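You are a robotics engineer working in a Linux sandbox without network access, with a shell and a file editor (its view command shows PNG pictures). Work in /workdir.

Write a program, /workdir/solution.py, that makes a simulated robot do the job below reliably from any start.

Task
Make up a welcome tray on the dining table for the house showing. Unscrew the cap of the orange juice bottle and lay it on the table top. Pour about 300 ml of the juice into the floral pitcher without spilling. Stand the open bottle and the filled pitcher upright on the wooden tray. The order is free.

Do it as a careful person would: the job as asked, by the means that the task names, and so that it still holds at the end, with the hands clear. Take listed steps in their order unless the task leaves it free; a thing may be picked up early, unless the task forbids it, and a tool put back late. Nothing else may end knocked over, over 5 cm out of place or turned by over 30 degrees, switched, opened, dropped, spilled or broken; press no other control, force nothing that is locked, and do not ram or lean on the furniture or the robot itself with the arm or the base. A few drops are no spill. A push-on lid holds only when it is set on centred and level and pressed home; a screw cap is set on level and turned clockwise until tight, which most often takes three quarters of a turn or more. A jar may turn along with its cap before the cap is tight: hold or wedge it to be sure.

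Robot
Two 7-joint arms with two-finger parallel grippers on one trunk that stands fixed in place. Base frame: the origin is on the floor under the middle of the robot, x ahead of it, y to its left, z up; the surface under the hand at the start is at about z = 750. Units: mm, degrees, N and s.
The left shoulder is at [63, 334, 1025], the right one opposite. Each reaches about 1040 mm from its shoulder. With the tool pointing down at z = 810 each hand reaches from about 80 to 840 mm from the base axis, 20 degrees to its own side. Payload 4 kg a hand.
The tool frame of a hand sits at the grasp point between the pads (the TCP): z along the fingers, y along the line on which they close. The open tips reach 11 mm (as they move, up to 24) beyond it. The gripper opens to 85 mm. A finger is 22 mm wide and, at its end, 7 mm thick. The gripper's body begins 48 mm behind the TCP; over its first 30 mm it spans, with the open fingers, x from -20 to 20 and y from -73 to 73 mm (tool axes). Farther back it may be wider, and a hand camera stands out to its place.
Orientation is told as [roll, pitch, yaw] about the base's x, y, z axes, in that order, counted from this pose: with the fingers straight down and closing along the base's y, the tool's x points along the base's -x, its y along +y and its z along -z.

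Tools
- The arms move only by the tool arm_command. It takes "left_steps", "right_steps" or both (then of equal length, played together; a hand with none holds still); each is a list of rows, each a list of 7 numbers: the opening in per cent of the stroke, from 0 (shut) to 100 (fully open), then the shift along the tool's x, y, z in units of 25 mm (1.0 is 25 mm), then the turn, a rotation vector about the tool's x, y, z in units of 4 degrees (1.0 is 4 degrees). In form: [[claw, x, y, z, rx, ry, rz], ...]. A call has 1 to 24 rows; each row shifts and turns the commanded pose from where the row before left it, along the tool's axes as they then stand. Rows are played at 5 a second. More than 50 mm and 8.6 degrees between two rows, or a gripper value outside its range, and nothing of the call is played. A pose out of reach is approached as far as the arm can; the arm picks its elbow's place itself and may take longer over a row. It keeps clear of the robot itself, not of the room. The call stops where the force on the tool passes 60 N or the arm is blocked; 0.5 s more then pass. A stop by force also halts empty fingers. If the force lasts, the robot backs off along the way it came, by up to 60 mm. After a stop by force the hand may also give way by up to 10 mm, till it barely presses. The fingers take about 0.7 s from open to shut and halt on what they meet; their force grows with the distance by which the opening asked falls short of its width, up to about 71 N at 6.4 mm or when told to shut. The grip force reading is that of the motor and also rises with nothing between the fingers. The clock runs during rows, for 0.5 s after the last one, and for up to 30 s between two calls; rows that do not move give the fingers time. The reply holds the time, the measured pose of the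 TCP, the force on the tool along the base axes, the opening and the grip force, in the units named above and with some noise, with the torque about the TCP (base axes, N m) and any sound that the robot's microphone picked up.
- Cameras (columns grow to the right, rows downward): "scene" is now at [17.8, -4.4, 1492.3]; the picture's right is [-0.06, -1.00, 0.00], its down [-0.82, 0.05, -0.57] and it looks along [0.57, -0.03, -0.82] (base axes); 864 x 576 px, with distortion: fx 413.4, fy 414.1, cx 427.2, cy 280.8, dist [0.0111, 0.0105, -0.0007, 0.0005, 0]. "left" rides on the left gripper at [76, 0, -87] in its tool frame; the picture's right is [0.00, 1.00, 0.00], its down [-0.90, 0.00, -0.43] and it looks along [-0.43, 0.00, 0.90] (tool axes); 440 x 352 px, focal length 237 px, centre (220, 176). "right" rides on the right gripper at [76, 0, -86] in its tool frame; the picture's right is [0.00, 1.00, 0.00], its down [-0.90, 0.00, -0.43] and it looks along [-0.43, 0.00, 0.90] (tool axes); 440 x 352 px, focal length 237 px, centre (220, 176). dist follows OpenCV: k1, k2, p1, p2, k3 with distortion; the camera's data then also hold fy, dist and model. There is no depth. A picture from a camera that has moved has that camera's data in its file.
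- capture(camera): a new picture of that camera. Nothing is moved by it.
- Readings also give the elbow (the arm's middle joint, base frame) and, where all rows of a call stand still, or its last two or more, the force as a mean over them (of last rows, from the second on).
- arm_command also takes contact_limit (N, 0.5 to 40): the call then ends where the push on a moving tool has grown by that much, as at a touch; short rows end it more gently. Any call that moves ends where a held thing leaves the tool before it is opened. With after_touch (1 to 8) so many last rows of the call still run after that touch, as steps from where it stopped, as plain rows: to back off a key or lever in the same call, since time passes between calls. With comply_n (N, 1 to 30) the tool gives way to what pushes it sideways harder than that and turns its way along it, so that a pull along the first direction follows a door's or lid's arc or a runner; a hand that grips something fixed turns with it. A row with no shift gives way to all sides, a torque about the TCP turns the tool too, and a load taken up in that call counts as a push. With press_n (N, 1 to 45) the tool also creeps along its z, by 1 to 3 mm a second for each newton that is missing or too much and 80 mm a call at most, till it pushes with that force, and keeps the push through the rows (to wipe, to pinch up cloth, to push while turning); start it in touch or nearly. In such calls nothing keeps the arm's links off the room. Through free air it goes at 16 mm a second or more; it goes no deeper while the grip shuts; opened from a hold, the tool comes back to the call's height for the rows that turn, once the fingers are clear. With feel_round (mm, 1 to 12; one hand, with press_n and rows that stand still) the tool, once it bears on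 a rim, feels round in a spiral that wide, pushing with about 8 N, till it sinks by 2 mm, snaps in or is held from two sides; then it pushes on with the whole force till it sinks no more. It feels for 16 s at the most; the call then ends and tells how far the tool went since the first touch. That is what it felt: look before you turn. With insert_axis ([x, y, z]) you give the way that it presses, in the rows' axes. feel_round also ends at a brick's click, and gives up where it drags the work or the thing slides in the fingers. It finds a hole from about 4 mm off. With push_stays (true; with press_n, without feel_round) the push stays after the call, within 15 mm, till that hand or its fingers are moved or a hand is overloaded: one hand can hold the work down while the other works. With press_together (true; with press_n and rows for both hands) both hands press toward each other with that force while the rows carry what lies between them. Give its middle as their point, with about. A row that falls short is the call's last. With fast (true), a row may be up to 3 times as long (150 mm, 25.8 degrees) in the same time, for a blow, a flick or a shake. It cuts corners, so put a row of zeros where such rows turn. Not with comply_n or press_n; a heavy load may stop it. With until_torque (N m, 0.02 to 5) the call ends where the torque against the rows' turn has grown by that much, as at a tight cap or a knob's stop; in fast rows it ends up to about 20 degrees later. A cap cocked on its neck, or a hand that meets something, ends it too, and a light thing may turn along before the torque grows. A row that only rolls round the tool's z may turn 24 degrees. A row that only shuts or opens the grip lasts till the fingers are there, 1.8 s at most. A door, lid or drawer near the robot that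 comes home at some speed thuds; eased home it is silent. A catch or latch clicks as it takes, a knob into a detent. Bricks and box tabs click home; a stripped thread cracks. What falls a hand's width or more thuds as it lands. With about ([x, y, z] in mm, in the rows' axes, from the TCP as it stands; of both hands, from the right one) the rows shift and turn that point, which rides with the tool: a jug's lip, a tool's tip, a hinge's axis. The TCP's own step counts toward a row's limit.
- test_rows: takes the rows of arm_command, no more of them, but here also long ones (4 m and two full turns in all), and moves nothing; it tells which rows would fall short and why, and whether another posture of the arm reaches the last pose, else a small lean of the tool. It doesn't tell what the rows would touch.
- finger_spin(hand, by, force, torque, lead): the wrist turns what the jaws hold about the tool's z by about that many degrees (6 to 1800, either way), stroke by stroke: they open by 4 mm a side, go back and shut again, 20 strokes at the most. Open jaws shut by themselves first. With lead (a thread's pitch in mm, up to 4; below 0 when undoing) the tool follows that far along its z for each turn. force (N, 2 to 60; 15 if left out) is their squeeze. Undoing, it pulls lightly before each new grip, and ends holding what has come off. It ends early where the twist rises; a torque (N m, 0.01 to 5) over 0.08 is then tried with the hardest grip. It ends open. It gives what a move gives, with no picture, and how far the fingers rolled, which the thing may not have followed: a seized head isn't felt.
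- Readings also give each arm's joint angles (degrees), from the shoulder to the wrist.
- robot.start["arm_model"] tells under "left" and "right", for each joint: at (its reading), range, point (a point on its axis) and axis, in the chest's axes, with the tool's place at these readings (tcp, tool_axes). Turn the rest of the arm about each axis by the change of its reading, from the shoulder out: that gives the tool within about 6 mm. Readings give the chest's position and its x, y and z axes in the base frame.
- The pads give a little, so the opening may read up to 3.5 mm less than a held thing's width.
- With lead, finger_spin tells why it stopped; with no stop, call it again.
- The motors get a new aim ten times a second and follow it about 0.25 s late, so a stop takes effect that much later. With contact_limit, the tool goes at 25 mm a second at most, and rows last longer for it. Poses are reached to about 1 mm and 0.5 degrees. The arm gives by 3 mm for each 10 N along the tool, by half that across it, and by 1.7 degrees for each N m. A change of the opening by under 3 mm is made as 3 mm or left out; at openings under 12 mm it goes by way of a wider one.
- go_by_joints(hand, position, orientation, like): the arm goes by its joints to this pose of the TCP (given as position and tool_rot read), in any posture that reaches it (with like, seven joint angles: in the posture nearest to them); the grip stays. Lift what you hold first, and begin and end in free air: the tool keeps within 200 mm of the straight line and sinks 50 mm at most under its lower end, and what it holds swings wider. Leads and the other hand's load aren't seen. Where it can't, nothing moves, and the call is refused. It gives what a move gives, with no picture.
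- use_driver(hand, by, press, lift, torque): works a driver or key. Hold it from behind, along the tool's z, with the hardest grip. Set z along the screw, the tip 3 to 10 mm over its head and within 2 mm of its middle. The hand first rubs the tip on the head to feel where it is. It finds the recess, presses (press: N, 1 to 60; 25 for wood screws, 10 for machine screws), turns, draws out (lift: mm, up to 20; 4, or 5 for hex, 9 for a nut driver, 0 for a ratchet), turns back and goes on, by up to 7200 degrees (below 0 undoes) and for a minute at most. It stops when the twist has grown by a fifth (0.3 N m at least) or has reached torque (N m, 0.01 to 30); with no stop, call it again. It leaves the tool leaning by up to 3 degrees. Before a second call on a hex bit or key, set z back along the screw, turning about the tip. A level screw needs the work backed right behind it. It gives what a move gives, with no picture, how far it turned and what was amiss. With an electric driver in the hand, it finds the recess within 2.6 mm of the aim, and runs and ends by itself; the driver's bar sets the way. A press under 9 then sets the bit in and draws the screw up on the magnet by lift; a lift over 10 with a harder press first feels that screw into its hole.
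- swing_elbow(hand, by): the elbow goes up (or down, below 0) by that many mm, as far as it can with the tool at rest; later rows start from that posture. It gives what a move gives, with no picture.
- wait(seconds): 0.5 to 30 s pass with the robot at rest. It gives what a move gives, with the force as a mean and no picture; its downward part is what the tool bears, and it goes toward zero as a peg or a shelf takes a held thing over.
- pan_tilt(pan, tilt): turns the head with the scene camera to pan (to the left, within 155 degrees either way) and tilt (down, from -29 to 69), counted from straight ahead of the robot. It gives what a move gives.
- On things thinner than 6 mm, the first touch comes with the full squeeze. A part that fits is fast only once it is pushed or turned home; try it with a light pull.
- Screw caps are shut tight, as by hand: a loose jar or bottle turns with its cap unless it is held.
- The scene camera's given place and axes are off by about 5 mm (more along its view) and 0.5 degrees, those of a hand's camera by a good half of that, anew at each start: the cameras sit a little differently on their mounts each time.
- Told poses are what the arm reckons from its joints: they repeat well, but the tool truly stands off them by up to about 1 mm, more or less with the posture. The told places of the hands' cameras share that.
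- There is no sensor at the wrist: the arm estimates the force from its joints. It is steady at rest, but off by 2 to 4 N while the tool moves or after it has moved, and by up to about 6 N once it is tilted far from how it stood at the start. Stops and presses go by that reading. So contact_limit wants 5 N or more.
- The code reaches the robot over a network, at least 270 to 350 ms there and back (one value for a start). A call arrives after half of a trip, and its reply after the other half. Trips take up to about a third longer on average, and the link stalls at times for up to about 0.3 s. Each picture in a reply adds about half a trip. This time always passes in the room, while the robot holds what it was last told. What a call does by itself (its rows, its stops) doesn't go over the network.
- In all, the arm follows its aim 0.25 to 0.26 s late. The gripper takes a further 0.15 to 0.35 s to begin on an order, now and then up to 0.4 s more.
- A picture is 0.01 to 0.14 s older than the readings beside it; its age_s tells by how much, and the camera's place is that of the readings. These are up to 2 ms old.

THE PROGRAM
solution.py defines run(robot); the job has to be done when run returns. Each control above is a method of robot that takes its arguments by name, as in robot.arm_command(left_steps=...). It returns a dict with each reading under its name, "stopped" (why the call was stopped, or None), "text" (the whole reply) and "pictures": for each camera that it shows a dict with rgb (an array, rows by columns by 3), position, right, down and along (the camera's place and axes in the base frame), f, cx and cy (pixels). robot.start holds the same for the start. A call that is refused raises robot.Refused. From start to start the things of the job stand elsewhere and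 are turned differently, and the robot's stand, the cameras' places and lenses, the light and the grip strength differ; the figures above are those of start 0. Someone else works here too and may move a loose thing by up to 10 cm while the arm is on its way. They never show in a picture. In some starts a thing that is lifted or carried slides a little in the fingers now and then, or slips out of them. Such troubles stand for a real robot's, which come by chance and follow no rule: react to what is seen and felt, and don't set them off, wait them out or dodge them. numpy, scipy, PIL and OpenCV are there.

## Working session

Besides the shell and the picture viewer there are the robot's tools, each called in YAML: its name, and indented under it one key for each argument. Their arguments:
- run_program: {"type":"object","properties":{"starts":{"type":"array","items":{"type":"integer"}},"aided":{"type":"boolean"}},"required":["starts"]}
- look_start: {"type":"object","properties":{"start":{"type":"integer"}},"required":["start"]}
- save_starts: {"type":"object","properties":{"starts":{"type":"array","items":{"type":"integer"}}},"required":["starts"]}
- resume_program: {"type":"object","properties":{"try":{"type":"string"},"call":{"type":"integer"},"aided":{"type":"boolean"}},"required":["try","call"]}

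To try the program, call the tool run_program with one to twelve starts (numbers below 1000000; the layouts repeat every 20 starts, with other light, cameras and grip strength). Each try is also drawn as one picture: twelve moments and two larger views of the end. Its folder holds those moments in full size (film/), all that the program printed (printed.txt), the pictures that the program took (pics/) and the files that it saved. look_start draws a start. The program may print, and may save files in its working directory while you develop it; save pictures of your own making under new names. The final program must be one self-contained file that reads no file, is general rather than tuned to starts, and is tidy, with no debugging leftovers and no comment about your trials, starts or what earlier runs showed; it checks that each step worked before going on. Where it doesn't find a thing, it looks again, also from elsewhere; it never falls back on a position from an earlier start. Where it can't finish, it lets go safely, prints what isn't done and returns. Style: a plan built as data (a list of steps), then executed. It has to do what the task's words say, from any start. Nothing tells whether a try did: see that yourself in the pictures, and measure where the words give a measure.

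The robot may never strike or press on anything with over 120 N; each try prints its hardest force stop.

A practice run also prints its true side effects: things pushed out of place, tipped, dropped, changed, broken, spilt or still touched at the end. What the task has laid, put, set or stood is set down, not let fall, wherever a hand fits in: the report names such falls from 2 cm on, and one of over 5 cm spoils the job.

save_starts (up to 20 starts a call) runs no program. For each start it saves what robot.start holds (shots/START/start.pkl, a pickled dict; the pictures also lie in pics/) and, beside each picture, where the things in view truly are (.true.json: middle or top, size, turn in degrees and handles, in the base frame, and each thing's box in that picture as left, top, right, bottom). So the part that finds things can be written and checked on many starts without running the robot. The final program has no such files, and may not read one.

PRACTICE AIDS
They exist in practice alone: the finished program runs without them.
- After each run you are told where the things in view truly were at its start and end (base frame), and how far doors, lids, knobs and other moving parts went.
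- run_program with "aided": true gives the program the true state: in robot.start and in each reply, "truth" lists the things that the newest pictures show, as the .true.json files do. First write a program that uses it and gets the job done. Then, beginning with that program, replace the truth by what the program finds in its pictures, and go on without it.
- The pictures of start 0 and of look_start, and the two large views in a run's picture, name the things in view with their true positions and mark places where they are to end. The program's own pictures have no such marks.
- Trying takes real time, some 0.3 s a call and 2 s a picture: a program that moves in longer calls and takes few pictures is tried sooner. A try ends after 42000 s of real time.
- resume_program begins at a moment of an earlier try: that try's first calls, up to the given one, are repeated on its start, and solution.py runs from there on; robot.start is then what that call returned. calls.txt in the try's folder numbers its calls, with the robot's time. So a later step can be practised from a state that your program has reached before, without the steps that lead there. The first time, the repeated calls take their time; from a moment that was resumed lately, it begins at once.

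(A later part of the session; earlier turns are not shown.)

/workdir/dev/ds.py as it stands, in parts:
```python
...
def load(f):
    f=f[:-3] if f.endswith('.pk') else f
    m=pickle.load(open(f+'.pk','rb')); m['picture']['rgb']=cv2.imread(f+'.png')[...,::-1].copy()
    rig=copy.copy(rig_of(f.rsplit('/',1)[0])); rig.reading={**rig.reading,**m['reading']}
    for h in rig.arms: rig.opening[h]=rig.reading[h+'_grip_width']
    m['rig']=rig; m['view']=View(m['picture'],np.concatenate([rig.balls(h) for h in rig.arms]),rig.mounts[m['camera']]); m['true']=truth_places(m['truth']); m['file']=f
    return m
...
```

```bash
cd /workdir; ls runs keep data; cat data/010_start5/log.txt | cut -c1-200 | head -150
```

```text
data:
007_start0
007_start3
010_start1
010_start2
010_start4
010_start5
010_start6
010_start7
010_start8
010_start9

keep:
r006
r010

runs:
002_start0
003_start13
004_start13
005_start13
006_start13
007_start0
007_start3
008_start3
009_start0
010_start1
010_start2
010_start4
010_start5
010_start6
010_start7
010_start8
010_start9
0 s: find the tray, the pitcher and the bottle
  1 t=4 go_by_ l p=[ 404  310 1155] w=85.3/0 F=[ 0.5 -0.8 -0.9] T=[ 1.3 -1.1  0.7]
  2 t=7 go_by_ l p=[ 360  412 1179] w=85.3/0 F=[-0.2 -0.1 -1.2] T=[ 2.8  0.5 -0.6]
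  3 t=11 go_by_ l p=[ 290  500 1180] w=85.3/0 F=[0.3 1.  0.7] T=[-0.5  0.2  0.8]
  4 t=16 go_by_ r p=[ 398 -351 1176] w=85.3/0 F=[-0.8  0.2  0.9] T=[ 0.7 -1.8 -1. ]
  5 t=21 go_by_ r p=[ 290 -500 1180] w=85.3/0 F=[ 0.   0.8 -0.7] T=[-0.6 -0.4 -1.5]
  6 t=23 pan_ti r p=[ 290 -500 1180] w=85.3/0 F=[ 0.   0.7 -0.7] T=[-0.4 -0.4 -1.5]
  7 capture scene
23 s: stand the pitcher on the tray
  8 t=25 arm_co l p=[ 290  500 1180] w=47.2/0 F=[0.1 1.  0.3] T=[-2.2  0.1  0. ]
  9 t=28 go_by_ l p=[ 486  243 1142] w=47.2/0 F=[-1.3  0.6 -0.7] T=[ 0.  -1.4 -0.3]
  10 t=30 go_by_ l p=[ 450 -111 1047] w=47.2/0 F=[0.  0.8 1.1] T=[-0.3 -0.4  0.2]
  11 t=31 arm_co l p=[ 451 -110 1048] w=47.2/0 F=[-0.6  0.5  1.2] T=[0.1 0.3 0. ]
  12 capture left
  13 t=33 arm_co l p=[ 461 -127  980] w=47.2/0 F=[-0.7 -0.5  0.6] T=[ 2.  -1.  -0.8]
  14 capture left
  15 t=35 arm_co l p=[ 462 -128  982] w=47.2/0 F=[-0.8 -0.9  0.1] T=[ 1.7 -2.4 -0.4]
  16 capture left
  17 t=39 arm_co l p=[ 470 -140  933] w=47.2/0 F=[-0.8  0.3  0.5] T=[ 0.5 -0.7  2.8]
  18 t=40 arm_co l p=[ 470 -140  933] w=4.0/54 F=[-0.5 -1.3  0.3] T=[-1.  -0.2  0.7] held pitcher off=[-1.1 -0.8 -0.6] tilt=0
  19 t=43 arm_co l p=[ 470 -139 1024] w=4.0/55 F=[-0.2 -0.2 -5. ] T=[ 4.2  1.3 -1. ] held pitcher off=[-1.6 -1.8 -0.8] tilt=1
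  20 t=46 arm_co l p=[ 579   54 1025] w=4.0/54 F=[-1.  -1.9 -4.9] T=[ 6.4 -0.8  1. ] held pitcher off=[-1.1 -1.9 -0.8] tilt=1
  21 t=51 arm_co l p=[ 696  309 1024] w=4.0/55 F=[-1.3 -1.5 -5.2] T=[ 4.1 -0.6  1.9] held pitcher off=[-0.4 -2.7 -0.6] tilt=1
  22 t=53 arm_co l p=[697 308 973] w=4.0/55 F=[-0.3 -0.8 -5. ] T=[ 3.9  1.3 -0.2] held pitcher off=[-0.6 -2.  -0. ] tilt=1
  23 t=58 arm_co l p=[697 309 942] w=4.0/55 F=[ 0.  -0.4 -4.2] T=[3.2 0.2 0.4] STOP stopped in row 21 (left hand): touch held pitcher off=[-0.3 -1.7 -0.8] tilt=0
  24 t=60 arm_co l p=[697 308 942] w=47.2/0 F=[-0.6  0.3  0.4] T=[ 0.1 -1.4 -0.2]
  25 t=62 arm_co l p=[688 322 994] w=47.2/0 F=[-0.2  0.1 -0.4] T=[-1.3 -0.4 -0.6]
62 s: find the tray, the pitcher and the bottle
  26 t=64 go_by_ l p=[ 507  410 1138] w=47.2/0 F=[ 1.   0.  -0.2] T=[ 0.3  1.4 -1.6]
  27 t=66 go_by_ l p=[ 290  500 1180] w=47.2/0 F=[0.5 1.2 0.1] T=[-0.2  0.4  0.1]
  28 t=68 go_by_ r p=[ 290 -500 1180] w=85.3/0 F=[-0.2  0.9  1. ] T=[-1.3  0.2 -1.3]
  29 t=69 pan_ti r p=[ 290 -500 1180] w=85.3/0 F=[-0.2  0.9  0.9] T=[-1.3  0.3 -1.2]
  30 capture scene
69 s: take hold of the bottle
  31 t=71 arm_co r p=[ 290 -500 1180] w=85.3/0 F=[-0.1  1.   0.9] T=[-1.3  0.3 -1.4]
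  32 t=74 go_by_ r p=[ 386 -379 1070] w=85.3/0 F=[-0.9  0.9 -1.2] T=[-1.1 -0.8 -0.2]
  33 t=77 go_by_ r p=[ 392 -260  964] w=85.3/0 F=[0.5 1.5 0.1] T=[-1.   0.3 -0.4]
  34 t=80 go_by_ r p=[ 400 -198 1041] w=85.3/0 F=[-1.3  1.4 -3.1] T=[ 1.7  2.8 -1. ]
  35 capture right
  36 t=83 arm_co r p=[ 400 -198  880] w=85.3/0 F=[-1.   0.7 -0.4] T=[-0.3  0.6 -2.7]
  37 capture right
  38 t=85 arm_co r p=[ 349 -136  864] w=85.3/0 F=[ 0.4  0.2 -2.9] T=[ 4.1  2.1 -0.4]
  39 capture right
  40 t=86 arm_co r p=[ 348 -136  865] w=85.3/0 F=[-0.3 -0.3 -3.4] T=[ 5.2  3.5 -2.9]
  41 capture right
  42 t=90 arm_co r p=[306 -85 849] w=85.3/0 F=[ 0.3  0.5 -2.3] T=[ 2.3  1.2 -1.2]
  43 t=92 arm_co r p=[306 -86 850] w=67.6/33 F=[ 1.4 -0.3 -1.9] T=[ 2.3  1.8 -1.1] held bottle off=[ 1.6 -0.4  1. ] tilt=0
92 s: unscrew the cap
  44 t=94 arm_co l p=[ 290  500 1180] w=68.5/0 F=[ 0.1  0.6 -0.2] T=[-1.2  0.4 -0.7]
  45 t=97 go_by_ l p=[ 428  228 1169] w=68.5/0 F=[0.4 1.  0.6] T=[-3.2  1.7 -0.7]
  46 t=100 go_by_ l p=[ 303  -83 1114] w=68.5/0 F=[ 1.   1.5 -0.5] T=[-2.1  1.8 -0.1]
  47 t=101 arm_co l p=[ 304  -81 1115] w=68.5/0 F=[ 1.1  1.5 -0.9] T=[-1.4  1.6 -2.1]
  48 capture left
  49 t=103 arm_co l p=[ 303  -81 1049] w=68.5/0 F=[ 0.6 -0.4 -0.5] T=[ 1.4  1.2 -0.1]
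  50 capture left
  51 t=105 arm_co l p=[ 303  -82 1051] w=68.5/0 F=[ 0.6 -0.1 -0.8] T=[0.2 2.  1.5]
  52 capture left
  53 t=109 arm_co l p=[303 -81 995] w=68.5/0 F=[0.3 0.6 1.7] T=[ 0.3  0.3 -0.4]
  54 t=138 finger l p=[ 302  -82 1004] w=40.3/57 F=[ 0.4  0.  -0.6] T=[-0.1  0.3 -1.4] STOP it has come off its thread and is still held q=[79.3, 26.3, 30.5, 83.2, -13.2, 73.9, -175.1]
  55 t=139 arm_co l p=[ 302  -82 1004] w=40.3/57 F=[ 0.5  0.1 -0.5] T=[ 0.2  0.1 -1.1] held cap off=[-0.4 -1.1  0.5] tilt=1
  56 t=141 arm_co l p=[ 302  -82 1049] w=40.3/57 F=[-0.4 -0.7 -0.5] T=[ 1.1 -2.9 -0.3] held cap off=[ 1.2 -0.6  0.6] tilt=1
  57 t=147 arm_co l p=[ 302  -83 1049] w=40.3/57 F=[ 1.   1.  -0.3] T=[-0.5  1.5  0.1] held cap off=[0.6 0.7 0.7] tilt=1
  58 t=152 arm_co l p=[ 302  -83 1049] w=40.3/56 F=[0.5 1.3 0.1] T=[-2.2  2.3  1.2] held cap off=[-0.5 -0.4  0.8] tilt=0
152 s: lay the cap on the table
  59 t=157 arm_co l p=[ 302  -83 1048] w=40.3/57 F=[0.8 0.  0.4] T=[ 0.7  0.8 -0.4] held cap off=[-0.5 -0.7  0. ] tilt=0
  60 t=162 arm_co l p=[ 303  -82 1049] w=40.3/57 F=[0.1 0.2 0.3] T=[1.1 0.6 0.3] held cap off=[ 0.5 -0.8  0.3] tilt=1
  61 t=164 arm_co l p=[ 412  -64 1049] w=40.3/57 F=[ 0.5  0.2 -0.9] T=[-0.6  0.3 -0.9] held cap off=[ 0.7 -0.5  0.4] tilt=1
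  62 t=167 arm_co l p=[520 -44 870] w=40.3/57 F=[ 0.  -0.3  0.9] T=[ 0.3 -0.1  0.4] held cap off=[ 0.2 -1.1  0.3] tilt=0
  63 t=169 arm_co l p=[522 -45 805] w=40.3/57 F=[-1.1  0.1  1. ] T=[ 0.5 -1.8 -0.4] held cap off=[ 0.4 -1.7 -0.1] tilt=0
  64 t=174 arm_co l p=[522 -45 774] w=40.3/57 F=[-0.9 -0.3  0.9] T=[ 0.6 -2.9 -0.1] STOP stopped in row 21 (left hand): touch held cap off=[ 0.1 -1.3  0.8] tilt=0
  65 t=176 arm_co l p=[521 -45 774] w=68.5/0 F=[-1.2 -0.1  0.2] T=[ 1.  -3.4 -0.3]
  66 t=177 arm_co l p=[521 -44 829] w=68.5/0 F=[-0.2  1.  -0.1] T=[-1.3 -1.1 -1.1]
177 s: find the tray, the pitcher and the bottle
  67 t=182 go_by_ l p=[ 532  293 1068] w=68.5/0 F=[ 0.2  1.4 -0.8] T=[-1.6  0.  -1.2]
  68 t=187 go_by_ l p=[ 290  500 1180] w=68.5/0 F=[-0.2 -0.6  0.3] T=[ 1.7 -0.1 -1. ]
  69 t=189 pan_ti r p=[306 -85 850] w=67.2/32 F=[-0.4  0.1 -1.1] T=[ 0.8  1.8 -3.7] held bottle off=[ 1.4 -0.2  1. ] tilt=0
  70 capture scene
189 s: pour 300 ml into the pitcher
  71 t=192 arm_co r p=[305 -85 942] w=67.2/31 F=[-0.5  0.7 -9.2] T=[ 1.7  4.  -1.8] held bottle off=[ 1.6 -0.4  0. ] tilt=0
  72 t=196 arm_co r p=[564  19 941] w=67.2/32 F=[-0.5 -0.5 -7.4] T=[ 0.1  0.2 -0.3] held bottle off=[1.8 0.1 0.6] tilt=0
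  73 t=200 arm_co r p=[823 124 954] w=67.2/32 F=[ 1.2 -2.  -8.5] T=[ 2.7 -1.   1. ] held bottle off=[ 1.8 -0.3  1. ] tilt=0
  74 t=203 go_by_ l p=[ 515  425 1122] w=68.5/0 F=[-0.8 -0.2 -0.7] T=[ 0.4 -0.8  0.3]
  75 t=205 go_by_ l p=[ 684  312 1004] w=68.5/0 F=[-1.6 -0.5  0.3] T=[-0.6 -2.5  2.7]
  76 capture left
  77 capture right
level 145.5 0.79999995
  78 t=212 arm_co r p=[816 134 960] w=67.6/32 F=[  2.   -2.6 -10. ] T=[ 3.9 -2.1  3.8] held bottle off=[ 1.2 -0.9  1.2] tilt=63
  79 t=217 arm_co r p=[817 134 980] w=67.6/33 F=[ 1.4 -2.3 -8.6] T=[ 3.1 -1.6  2.1] held bottle off=[ 1.2 -0.4  1. ] tilt=83
  80 t=223 wait r p=[817 134 980] w=67.6/32 F=[ 1.4 -2.3 -7.6] T=[ 3.1 -1.4  2. ] held bottle off=[ 1.2 -0.3  1.1] tilt=83
  81 capture left
  82 t=227 arm_co r p=[823 125 958] w=67.6/33 F=[ 0.4  0.5 -5.9] T=[ 3.3  1.4 -1.2] held bottle off=[1.4 0.2 1.4] tilt=48
  83 t=231 arm_co r p=[823 124 958] w=67.2/32 F=[ 1.6  0.4 -7.6] T=[ 2.7 -1.1 -1.5] held bottle off=[1.1 0.1 1. ] tilt=0
  84 t=234 wait r p=[823 124 957] w=67.2/32 F=[ 1.5  0.2 -7.7] T=[ 2.8 -1.1 -1.2] held bottle off=[1.6 0.7 1.3] tilt=0
  85 capture right
level 111.5 0.64271355
  86 capture left
tilt 82.9 of 713: 169 0
  87 t=241 arm_co r p=[815 136 960] w=67.6/32 F=[ 2.1 -0.2 -6.2] T=[3.  2.1 0.6] held bottle off=[ 1.  -0.5  0.8] tilt=64
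  88 t=246 arm_co r p=[816 136 986] w=67.6/32 F=[ 1.6  0.2 -6.2] T=[ 3.7  0.1 -2.5] held bottle off=[ 1.6 -1.   1. ] tilt=86
  89 t=252 wait r p=[816 136 986] w=67.6/32 F=[ 1.7  0.3 -5.2] T=[ 3.8  0.3 -2.4] held bottle off=[ 1.7 -0.9  1. ] tilt=86
  90 capture left
  91 t=257 arm_co r p=[821 126 960] w=67.6/33 F=[ 1.8 -0.6 -4.7] T=[ 3.6  2.7 -0.3] held bottle off=[ 0.9 -0.2  1.2] tilt=51
  92 t=261 arm_co r p=[823 124 957] w=67.2/31 F=[ 1.4 -1.6 -4.3] T=[2.8 2.2 1.4] held bottle off=[1.9 0.3 1.6] tilt=0
  93 t=264 wait r p=[823 125 957] w=67.2/31 F=[ 1.5 -1.7 -4.3] T=[2.8 2.  1.7] held bottle off=[1.2 0.6 1.4] tilt=0
  94 capture right
level 92.5 0.600363
  95 capture left
tilt 85.6 of 713: 263 0
  96 t=270 arm_co r p=[814 136 960] w=67.6/32 F=[ 2.  -1.2 -4.5] T=[2.6 2.3 0.1] held bottle off=[ 1.8 -0.1  1.3] tilt=64
  97 t=276 arm_co r p=[816 136 988] w=67.6/32 F=[ 0.9 -0.2 -6.8] T=[ 4.1 -2.3 -2. ] held bottle off=[ 1.6 -0.5  0.9] tilt=87
  98 t=282 wait r p=[816 135 988] w=67.6/32 F=[ 0.6 -0.3 -6.7] T=[ 4.3 -2.5 -2.1] held bottle off=[ 1.6 -0.5  1.1] tilt=87
  99 capture left
  100 t=287 arm_co r p=[820 127 960] w=67.6/32 F=[ 1.7  0.8 -4.5] T=[ 2.3  1.6 -1. ] held bottle off=[ 1.5 -0.1  1.2] tilt=51
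  101 t=291 arm_co r p=[824 124 956] w=67.2/32 F=[ 1.9 -2.4 -4.8] T=[2.6 0.4 2.5] held bottle off=[1.1 0.3 1. ] tilt=0
  102 t=294 wait r p=[824 124 957] w=67.2/31 F=[ 1.9 -2.4 -4.9] T=[2.7 0.2 2.5] held bottle off=[ 1.  -0.1  1.7] tilt=0
  103 capture right
level 85.5 0.4809705
  104 capture left
tilt 86.8 of 713: 298 0
294 s: find the tray, the pitcher and the bottle
  105 t=298 go_by_ l p=[ 514  423 1125] w=68.5/0 F=[-0.2  0.2 -0.1] T=[ 0.2 -0.2 -0.6]
  106 t=300 go_by_ l p=[ 289  500 1180] w=68.5/0 F=[ 1.  -0.2 -0.6] T=[1.9 0.3 0.7]
  107 t=302 pan_ti r p=[824 124 957] w=67.2/31 F=[ 0.4 -2.6 -6.3] T=[ 4.4 -1.6  2.1] held bottle off=[ 1.1 -0.1  1.7] tilt=0
  108 capture scene
302 s: stand the bottle on the tray
  109 t=303 arm_co r p=[824 123 956] w=67.2/31 F=[ 0.7 -2.5 -6.8] T=[ 3.9 -1.3  2.6] held bottle off=[1.2 0.1 1. ] tilt=0
  110 t=308 arm_co r p=[614 108 958] w=67.2/32 F=[ 1.5 -1.1 -3.7] T=[2.  1.6 1.6] held bottle off=[ 1.6 -0.2  0.4] tilt=0
  111 t=310 arm_co r p=[533 246 951] w=67.2/32 F=[ 2.2  1.  -4.6] T=[2.6 0.4 1.1] held bottle off=[ 1.3 -0.2  1.2] tilt=0
  112 t=312 arm_co r p=[534 247 889] w=67.2/31 F=[ 1.2 -1.4 -5. ] T=[ 4.6 -0.1  0.7] held bottle off=[1.6 0.  0.4] tilt=0
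  113 t=317 arm_co r p=[535 247 858] w=67.2/31 F=[-1.1  1.2 -3.3] T=[ 1.7  0.5 -2.4] STOP stopped in row 22 (right hand): touch held bottle off=[1.8 0.3 1.3] tilt=0
  114 t=319 arm_co r p=[535 247 858] w=84.8/0 F=[-1.  -0.8 -1.1] T=[ 1.5  0.2 -2.3]
  115 t=320 arm_co r p=[520 195 869] w=84.8/0 F=[-0.3 -1.7 -1.1] T=[ 3.6  1.7 -0.8]
  116 t=322 arm_co r p=[505 143 880] w=84.8/0 F=[-1.6  0.5 -0.8] T=[ 1.8  0.4 -3.3]
322 s: find the tray, the pitcher and the bottle
  117 t=323 go_by_ l p=[ 290  500 1180] w=68.5/0 F=[ 0.7 -0.5 -0.8] T=[1.7 0.8 1.5]
  118 t=326 go_by_ r p=[509 102 875] w=84.8/0 F=[-0.6  0.6 -1.6] T=[ 2.4  0.6 -2.6]
  119 t=329 go_by_ r p=[559 -36 972] w=84.8/0 F=[-0.1  0.5  0.1] T=[-0.7  0.  -2.3]
  120 t=332 go_by_ r p=[ 510 -296 1055] w=84.8/0 F=[ 1.6  1.8 -2. ] T=[-2.5  0.6 -2.2]
  121 t=335 go_by_ r p=[ 289 -500 1180] w=84.8/0 F=[ 1.5  0.6 -0.8] T=[-0.2  1.4 -1.1]
  122 t=336 pan_ti r p=[ 290 -500 1180] w=84.8/0 F=[ 1.5  0.7 -0.9] T=[-0.3  1.3 -1.1]
  123 capture scene
Done.
```

```bash
cd /workdir; grep -H "MOVED\|Trouble" data/0*/log.txt | sed 's/F=\[[^]]*\] T=\[[^]]*\]//' | cut -c1-220; ls keep/r010 keep/r006; ls runs/010_start1; cat runs/010_start2/*.txt | head -0; cat dev/t7.py
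```

```text
data/010_start2/log.txt:  13 t=34 arm_co l p=[391 -99 980] w=47.4/0  MOVED pitcher [ 455. -133.  843. -115.    0.] -> [ 504. -105.  843. -116.    0.]
data/010_start2/log.txt:Trouble: the pitcher has been moved
data/010_start2/log.txt:Trouble: there is no free way to set the cap down
keep/r006:
077_right.json
077_right.png
078_left.json
078_left.png
084_right.json
084_right.png
085_scene.json
085_scene.png
090_left.json
090_left.png
092_left.json
092_left.png
093_right.json
093_right.png
099_right.json
099_right.png
100_left.json
100_left.png
105_left.json
105_left.png
107_left.json
107_left.png
108_right.json
108_right.png
113_right.json
113_right.png
114_left.json
114_left.png
119_left.json
119_left.png
122_left.json
122_left.png
123_right.json
123_right.png
127_right.json
127_right.png
128_left.json
128_left.png
133_left.json
133_left.png
136_left.json
136_left.png
137_right.json
137_right.png
141_right.json
141_right.png
142_left.json
142_left.png
147_left.json
147_left.png
150_left.json
150_left.png
151_right.json
151_right.png
155_right.json
155_right.png
156_left.json
156_left.png
157_scene.json
157_scene.png

keep/r010:
calls1.txt
calls2.txt
calls4.txt
calls5.txt
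calls6.txt
calls7.txt
calls8.txt
calls9.txt
film1.png
film2.png
film4.png
film5.png
film6.png
film7.png
film8.png
film9.png
calls.txt
film
film.png
pics
printed.txt
solution.py
from ds import *
for d in sorted(glob.glob('/workdir/data/'+(sys.argv[1] if len(sys.argv)>1 else '0*'))):
    s=d.split('/')[-1]; out=[]
    for f in files(s,'right'):
        m=pickle.load(open(f,'rb')); k=kind(m)
        if k not in('side','dose'): continue
        m=load(f); v=m['view']
        if k=='dose': B=m['rig'].pose('right')@np.linalg.inv(m['held']['right'][1])
        else: B=standing(v.grounded(SHAPES['bottle'].parts,v.find(SHAPES['bottle'],m['asks'][0][1]).pose,m['true']['bottle'][2]))
        pr=v.level_evidence(B); L=LEVELS[pr.argmax()]; far=np.abs(LEVELS-L)>4
        out.append(f"{L}:{pr.max():.2f}/{LEVELS[far][pr[far].argmax()]:.0f}:{pr[far].max():.2f}")
        if k=='dose': break
    print(s,*out[-3:],sep='   ')
```

```bash
cd /workdir; python3 - <<'E'
import cv2,numpy as np,glob,pickle
ims=[]
for s in (1,2,4,5,6,7,8,9):
    fs=[f for f in sorted(glob.glob(f'data/010_start{s}/*_left.pk')) if 'unscrew' in pickle.load(open(f,'rb'))['caller']]
    ims.append(cv2.resize(cv2.imread(fs[-1][:-3]+'.png'),(330,264)))
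cv2.imwrite('v/a.png',np.vstack([np.hstack(ims[:4]),np.hstack(ims[4:])]))
f=sorted(glob.glob('data/010_start5/*_scene.png'))[-1]; cv2.imwrite('v/b.png',cv2.imread(f))
E
```

```text
(no output)
```

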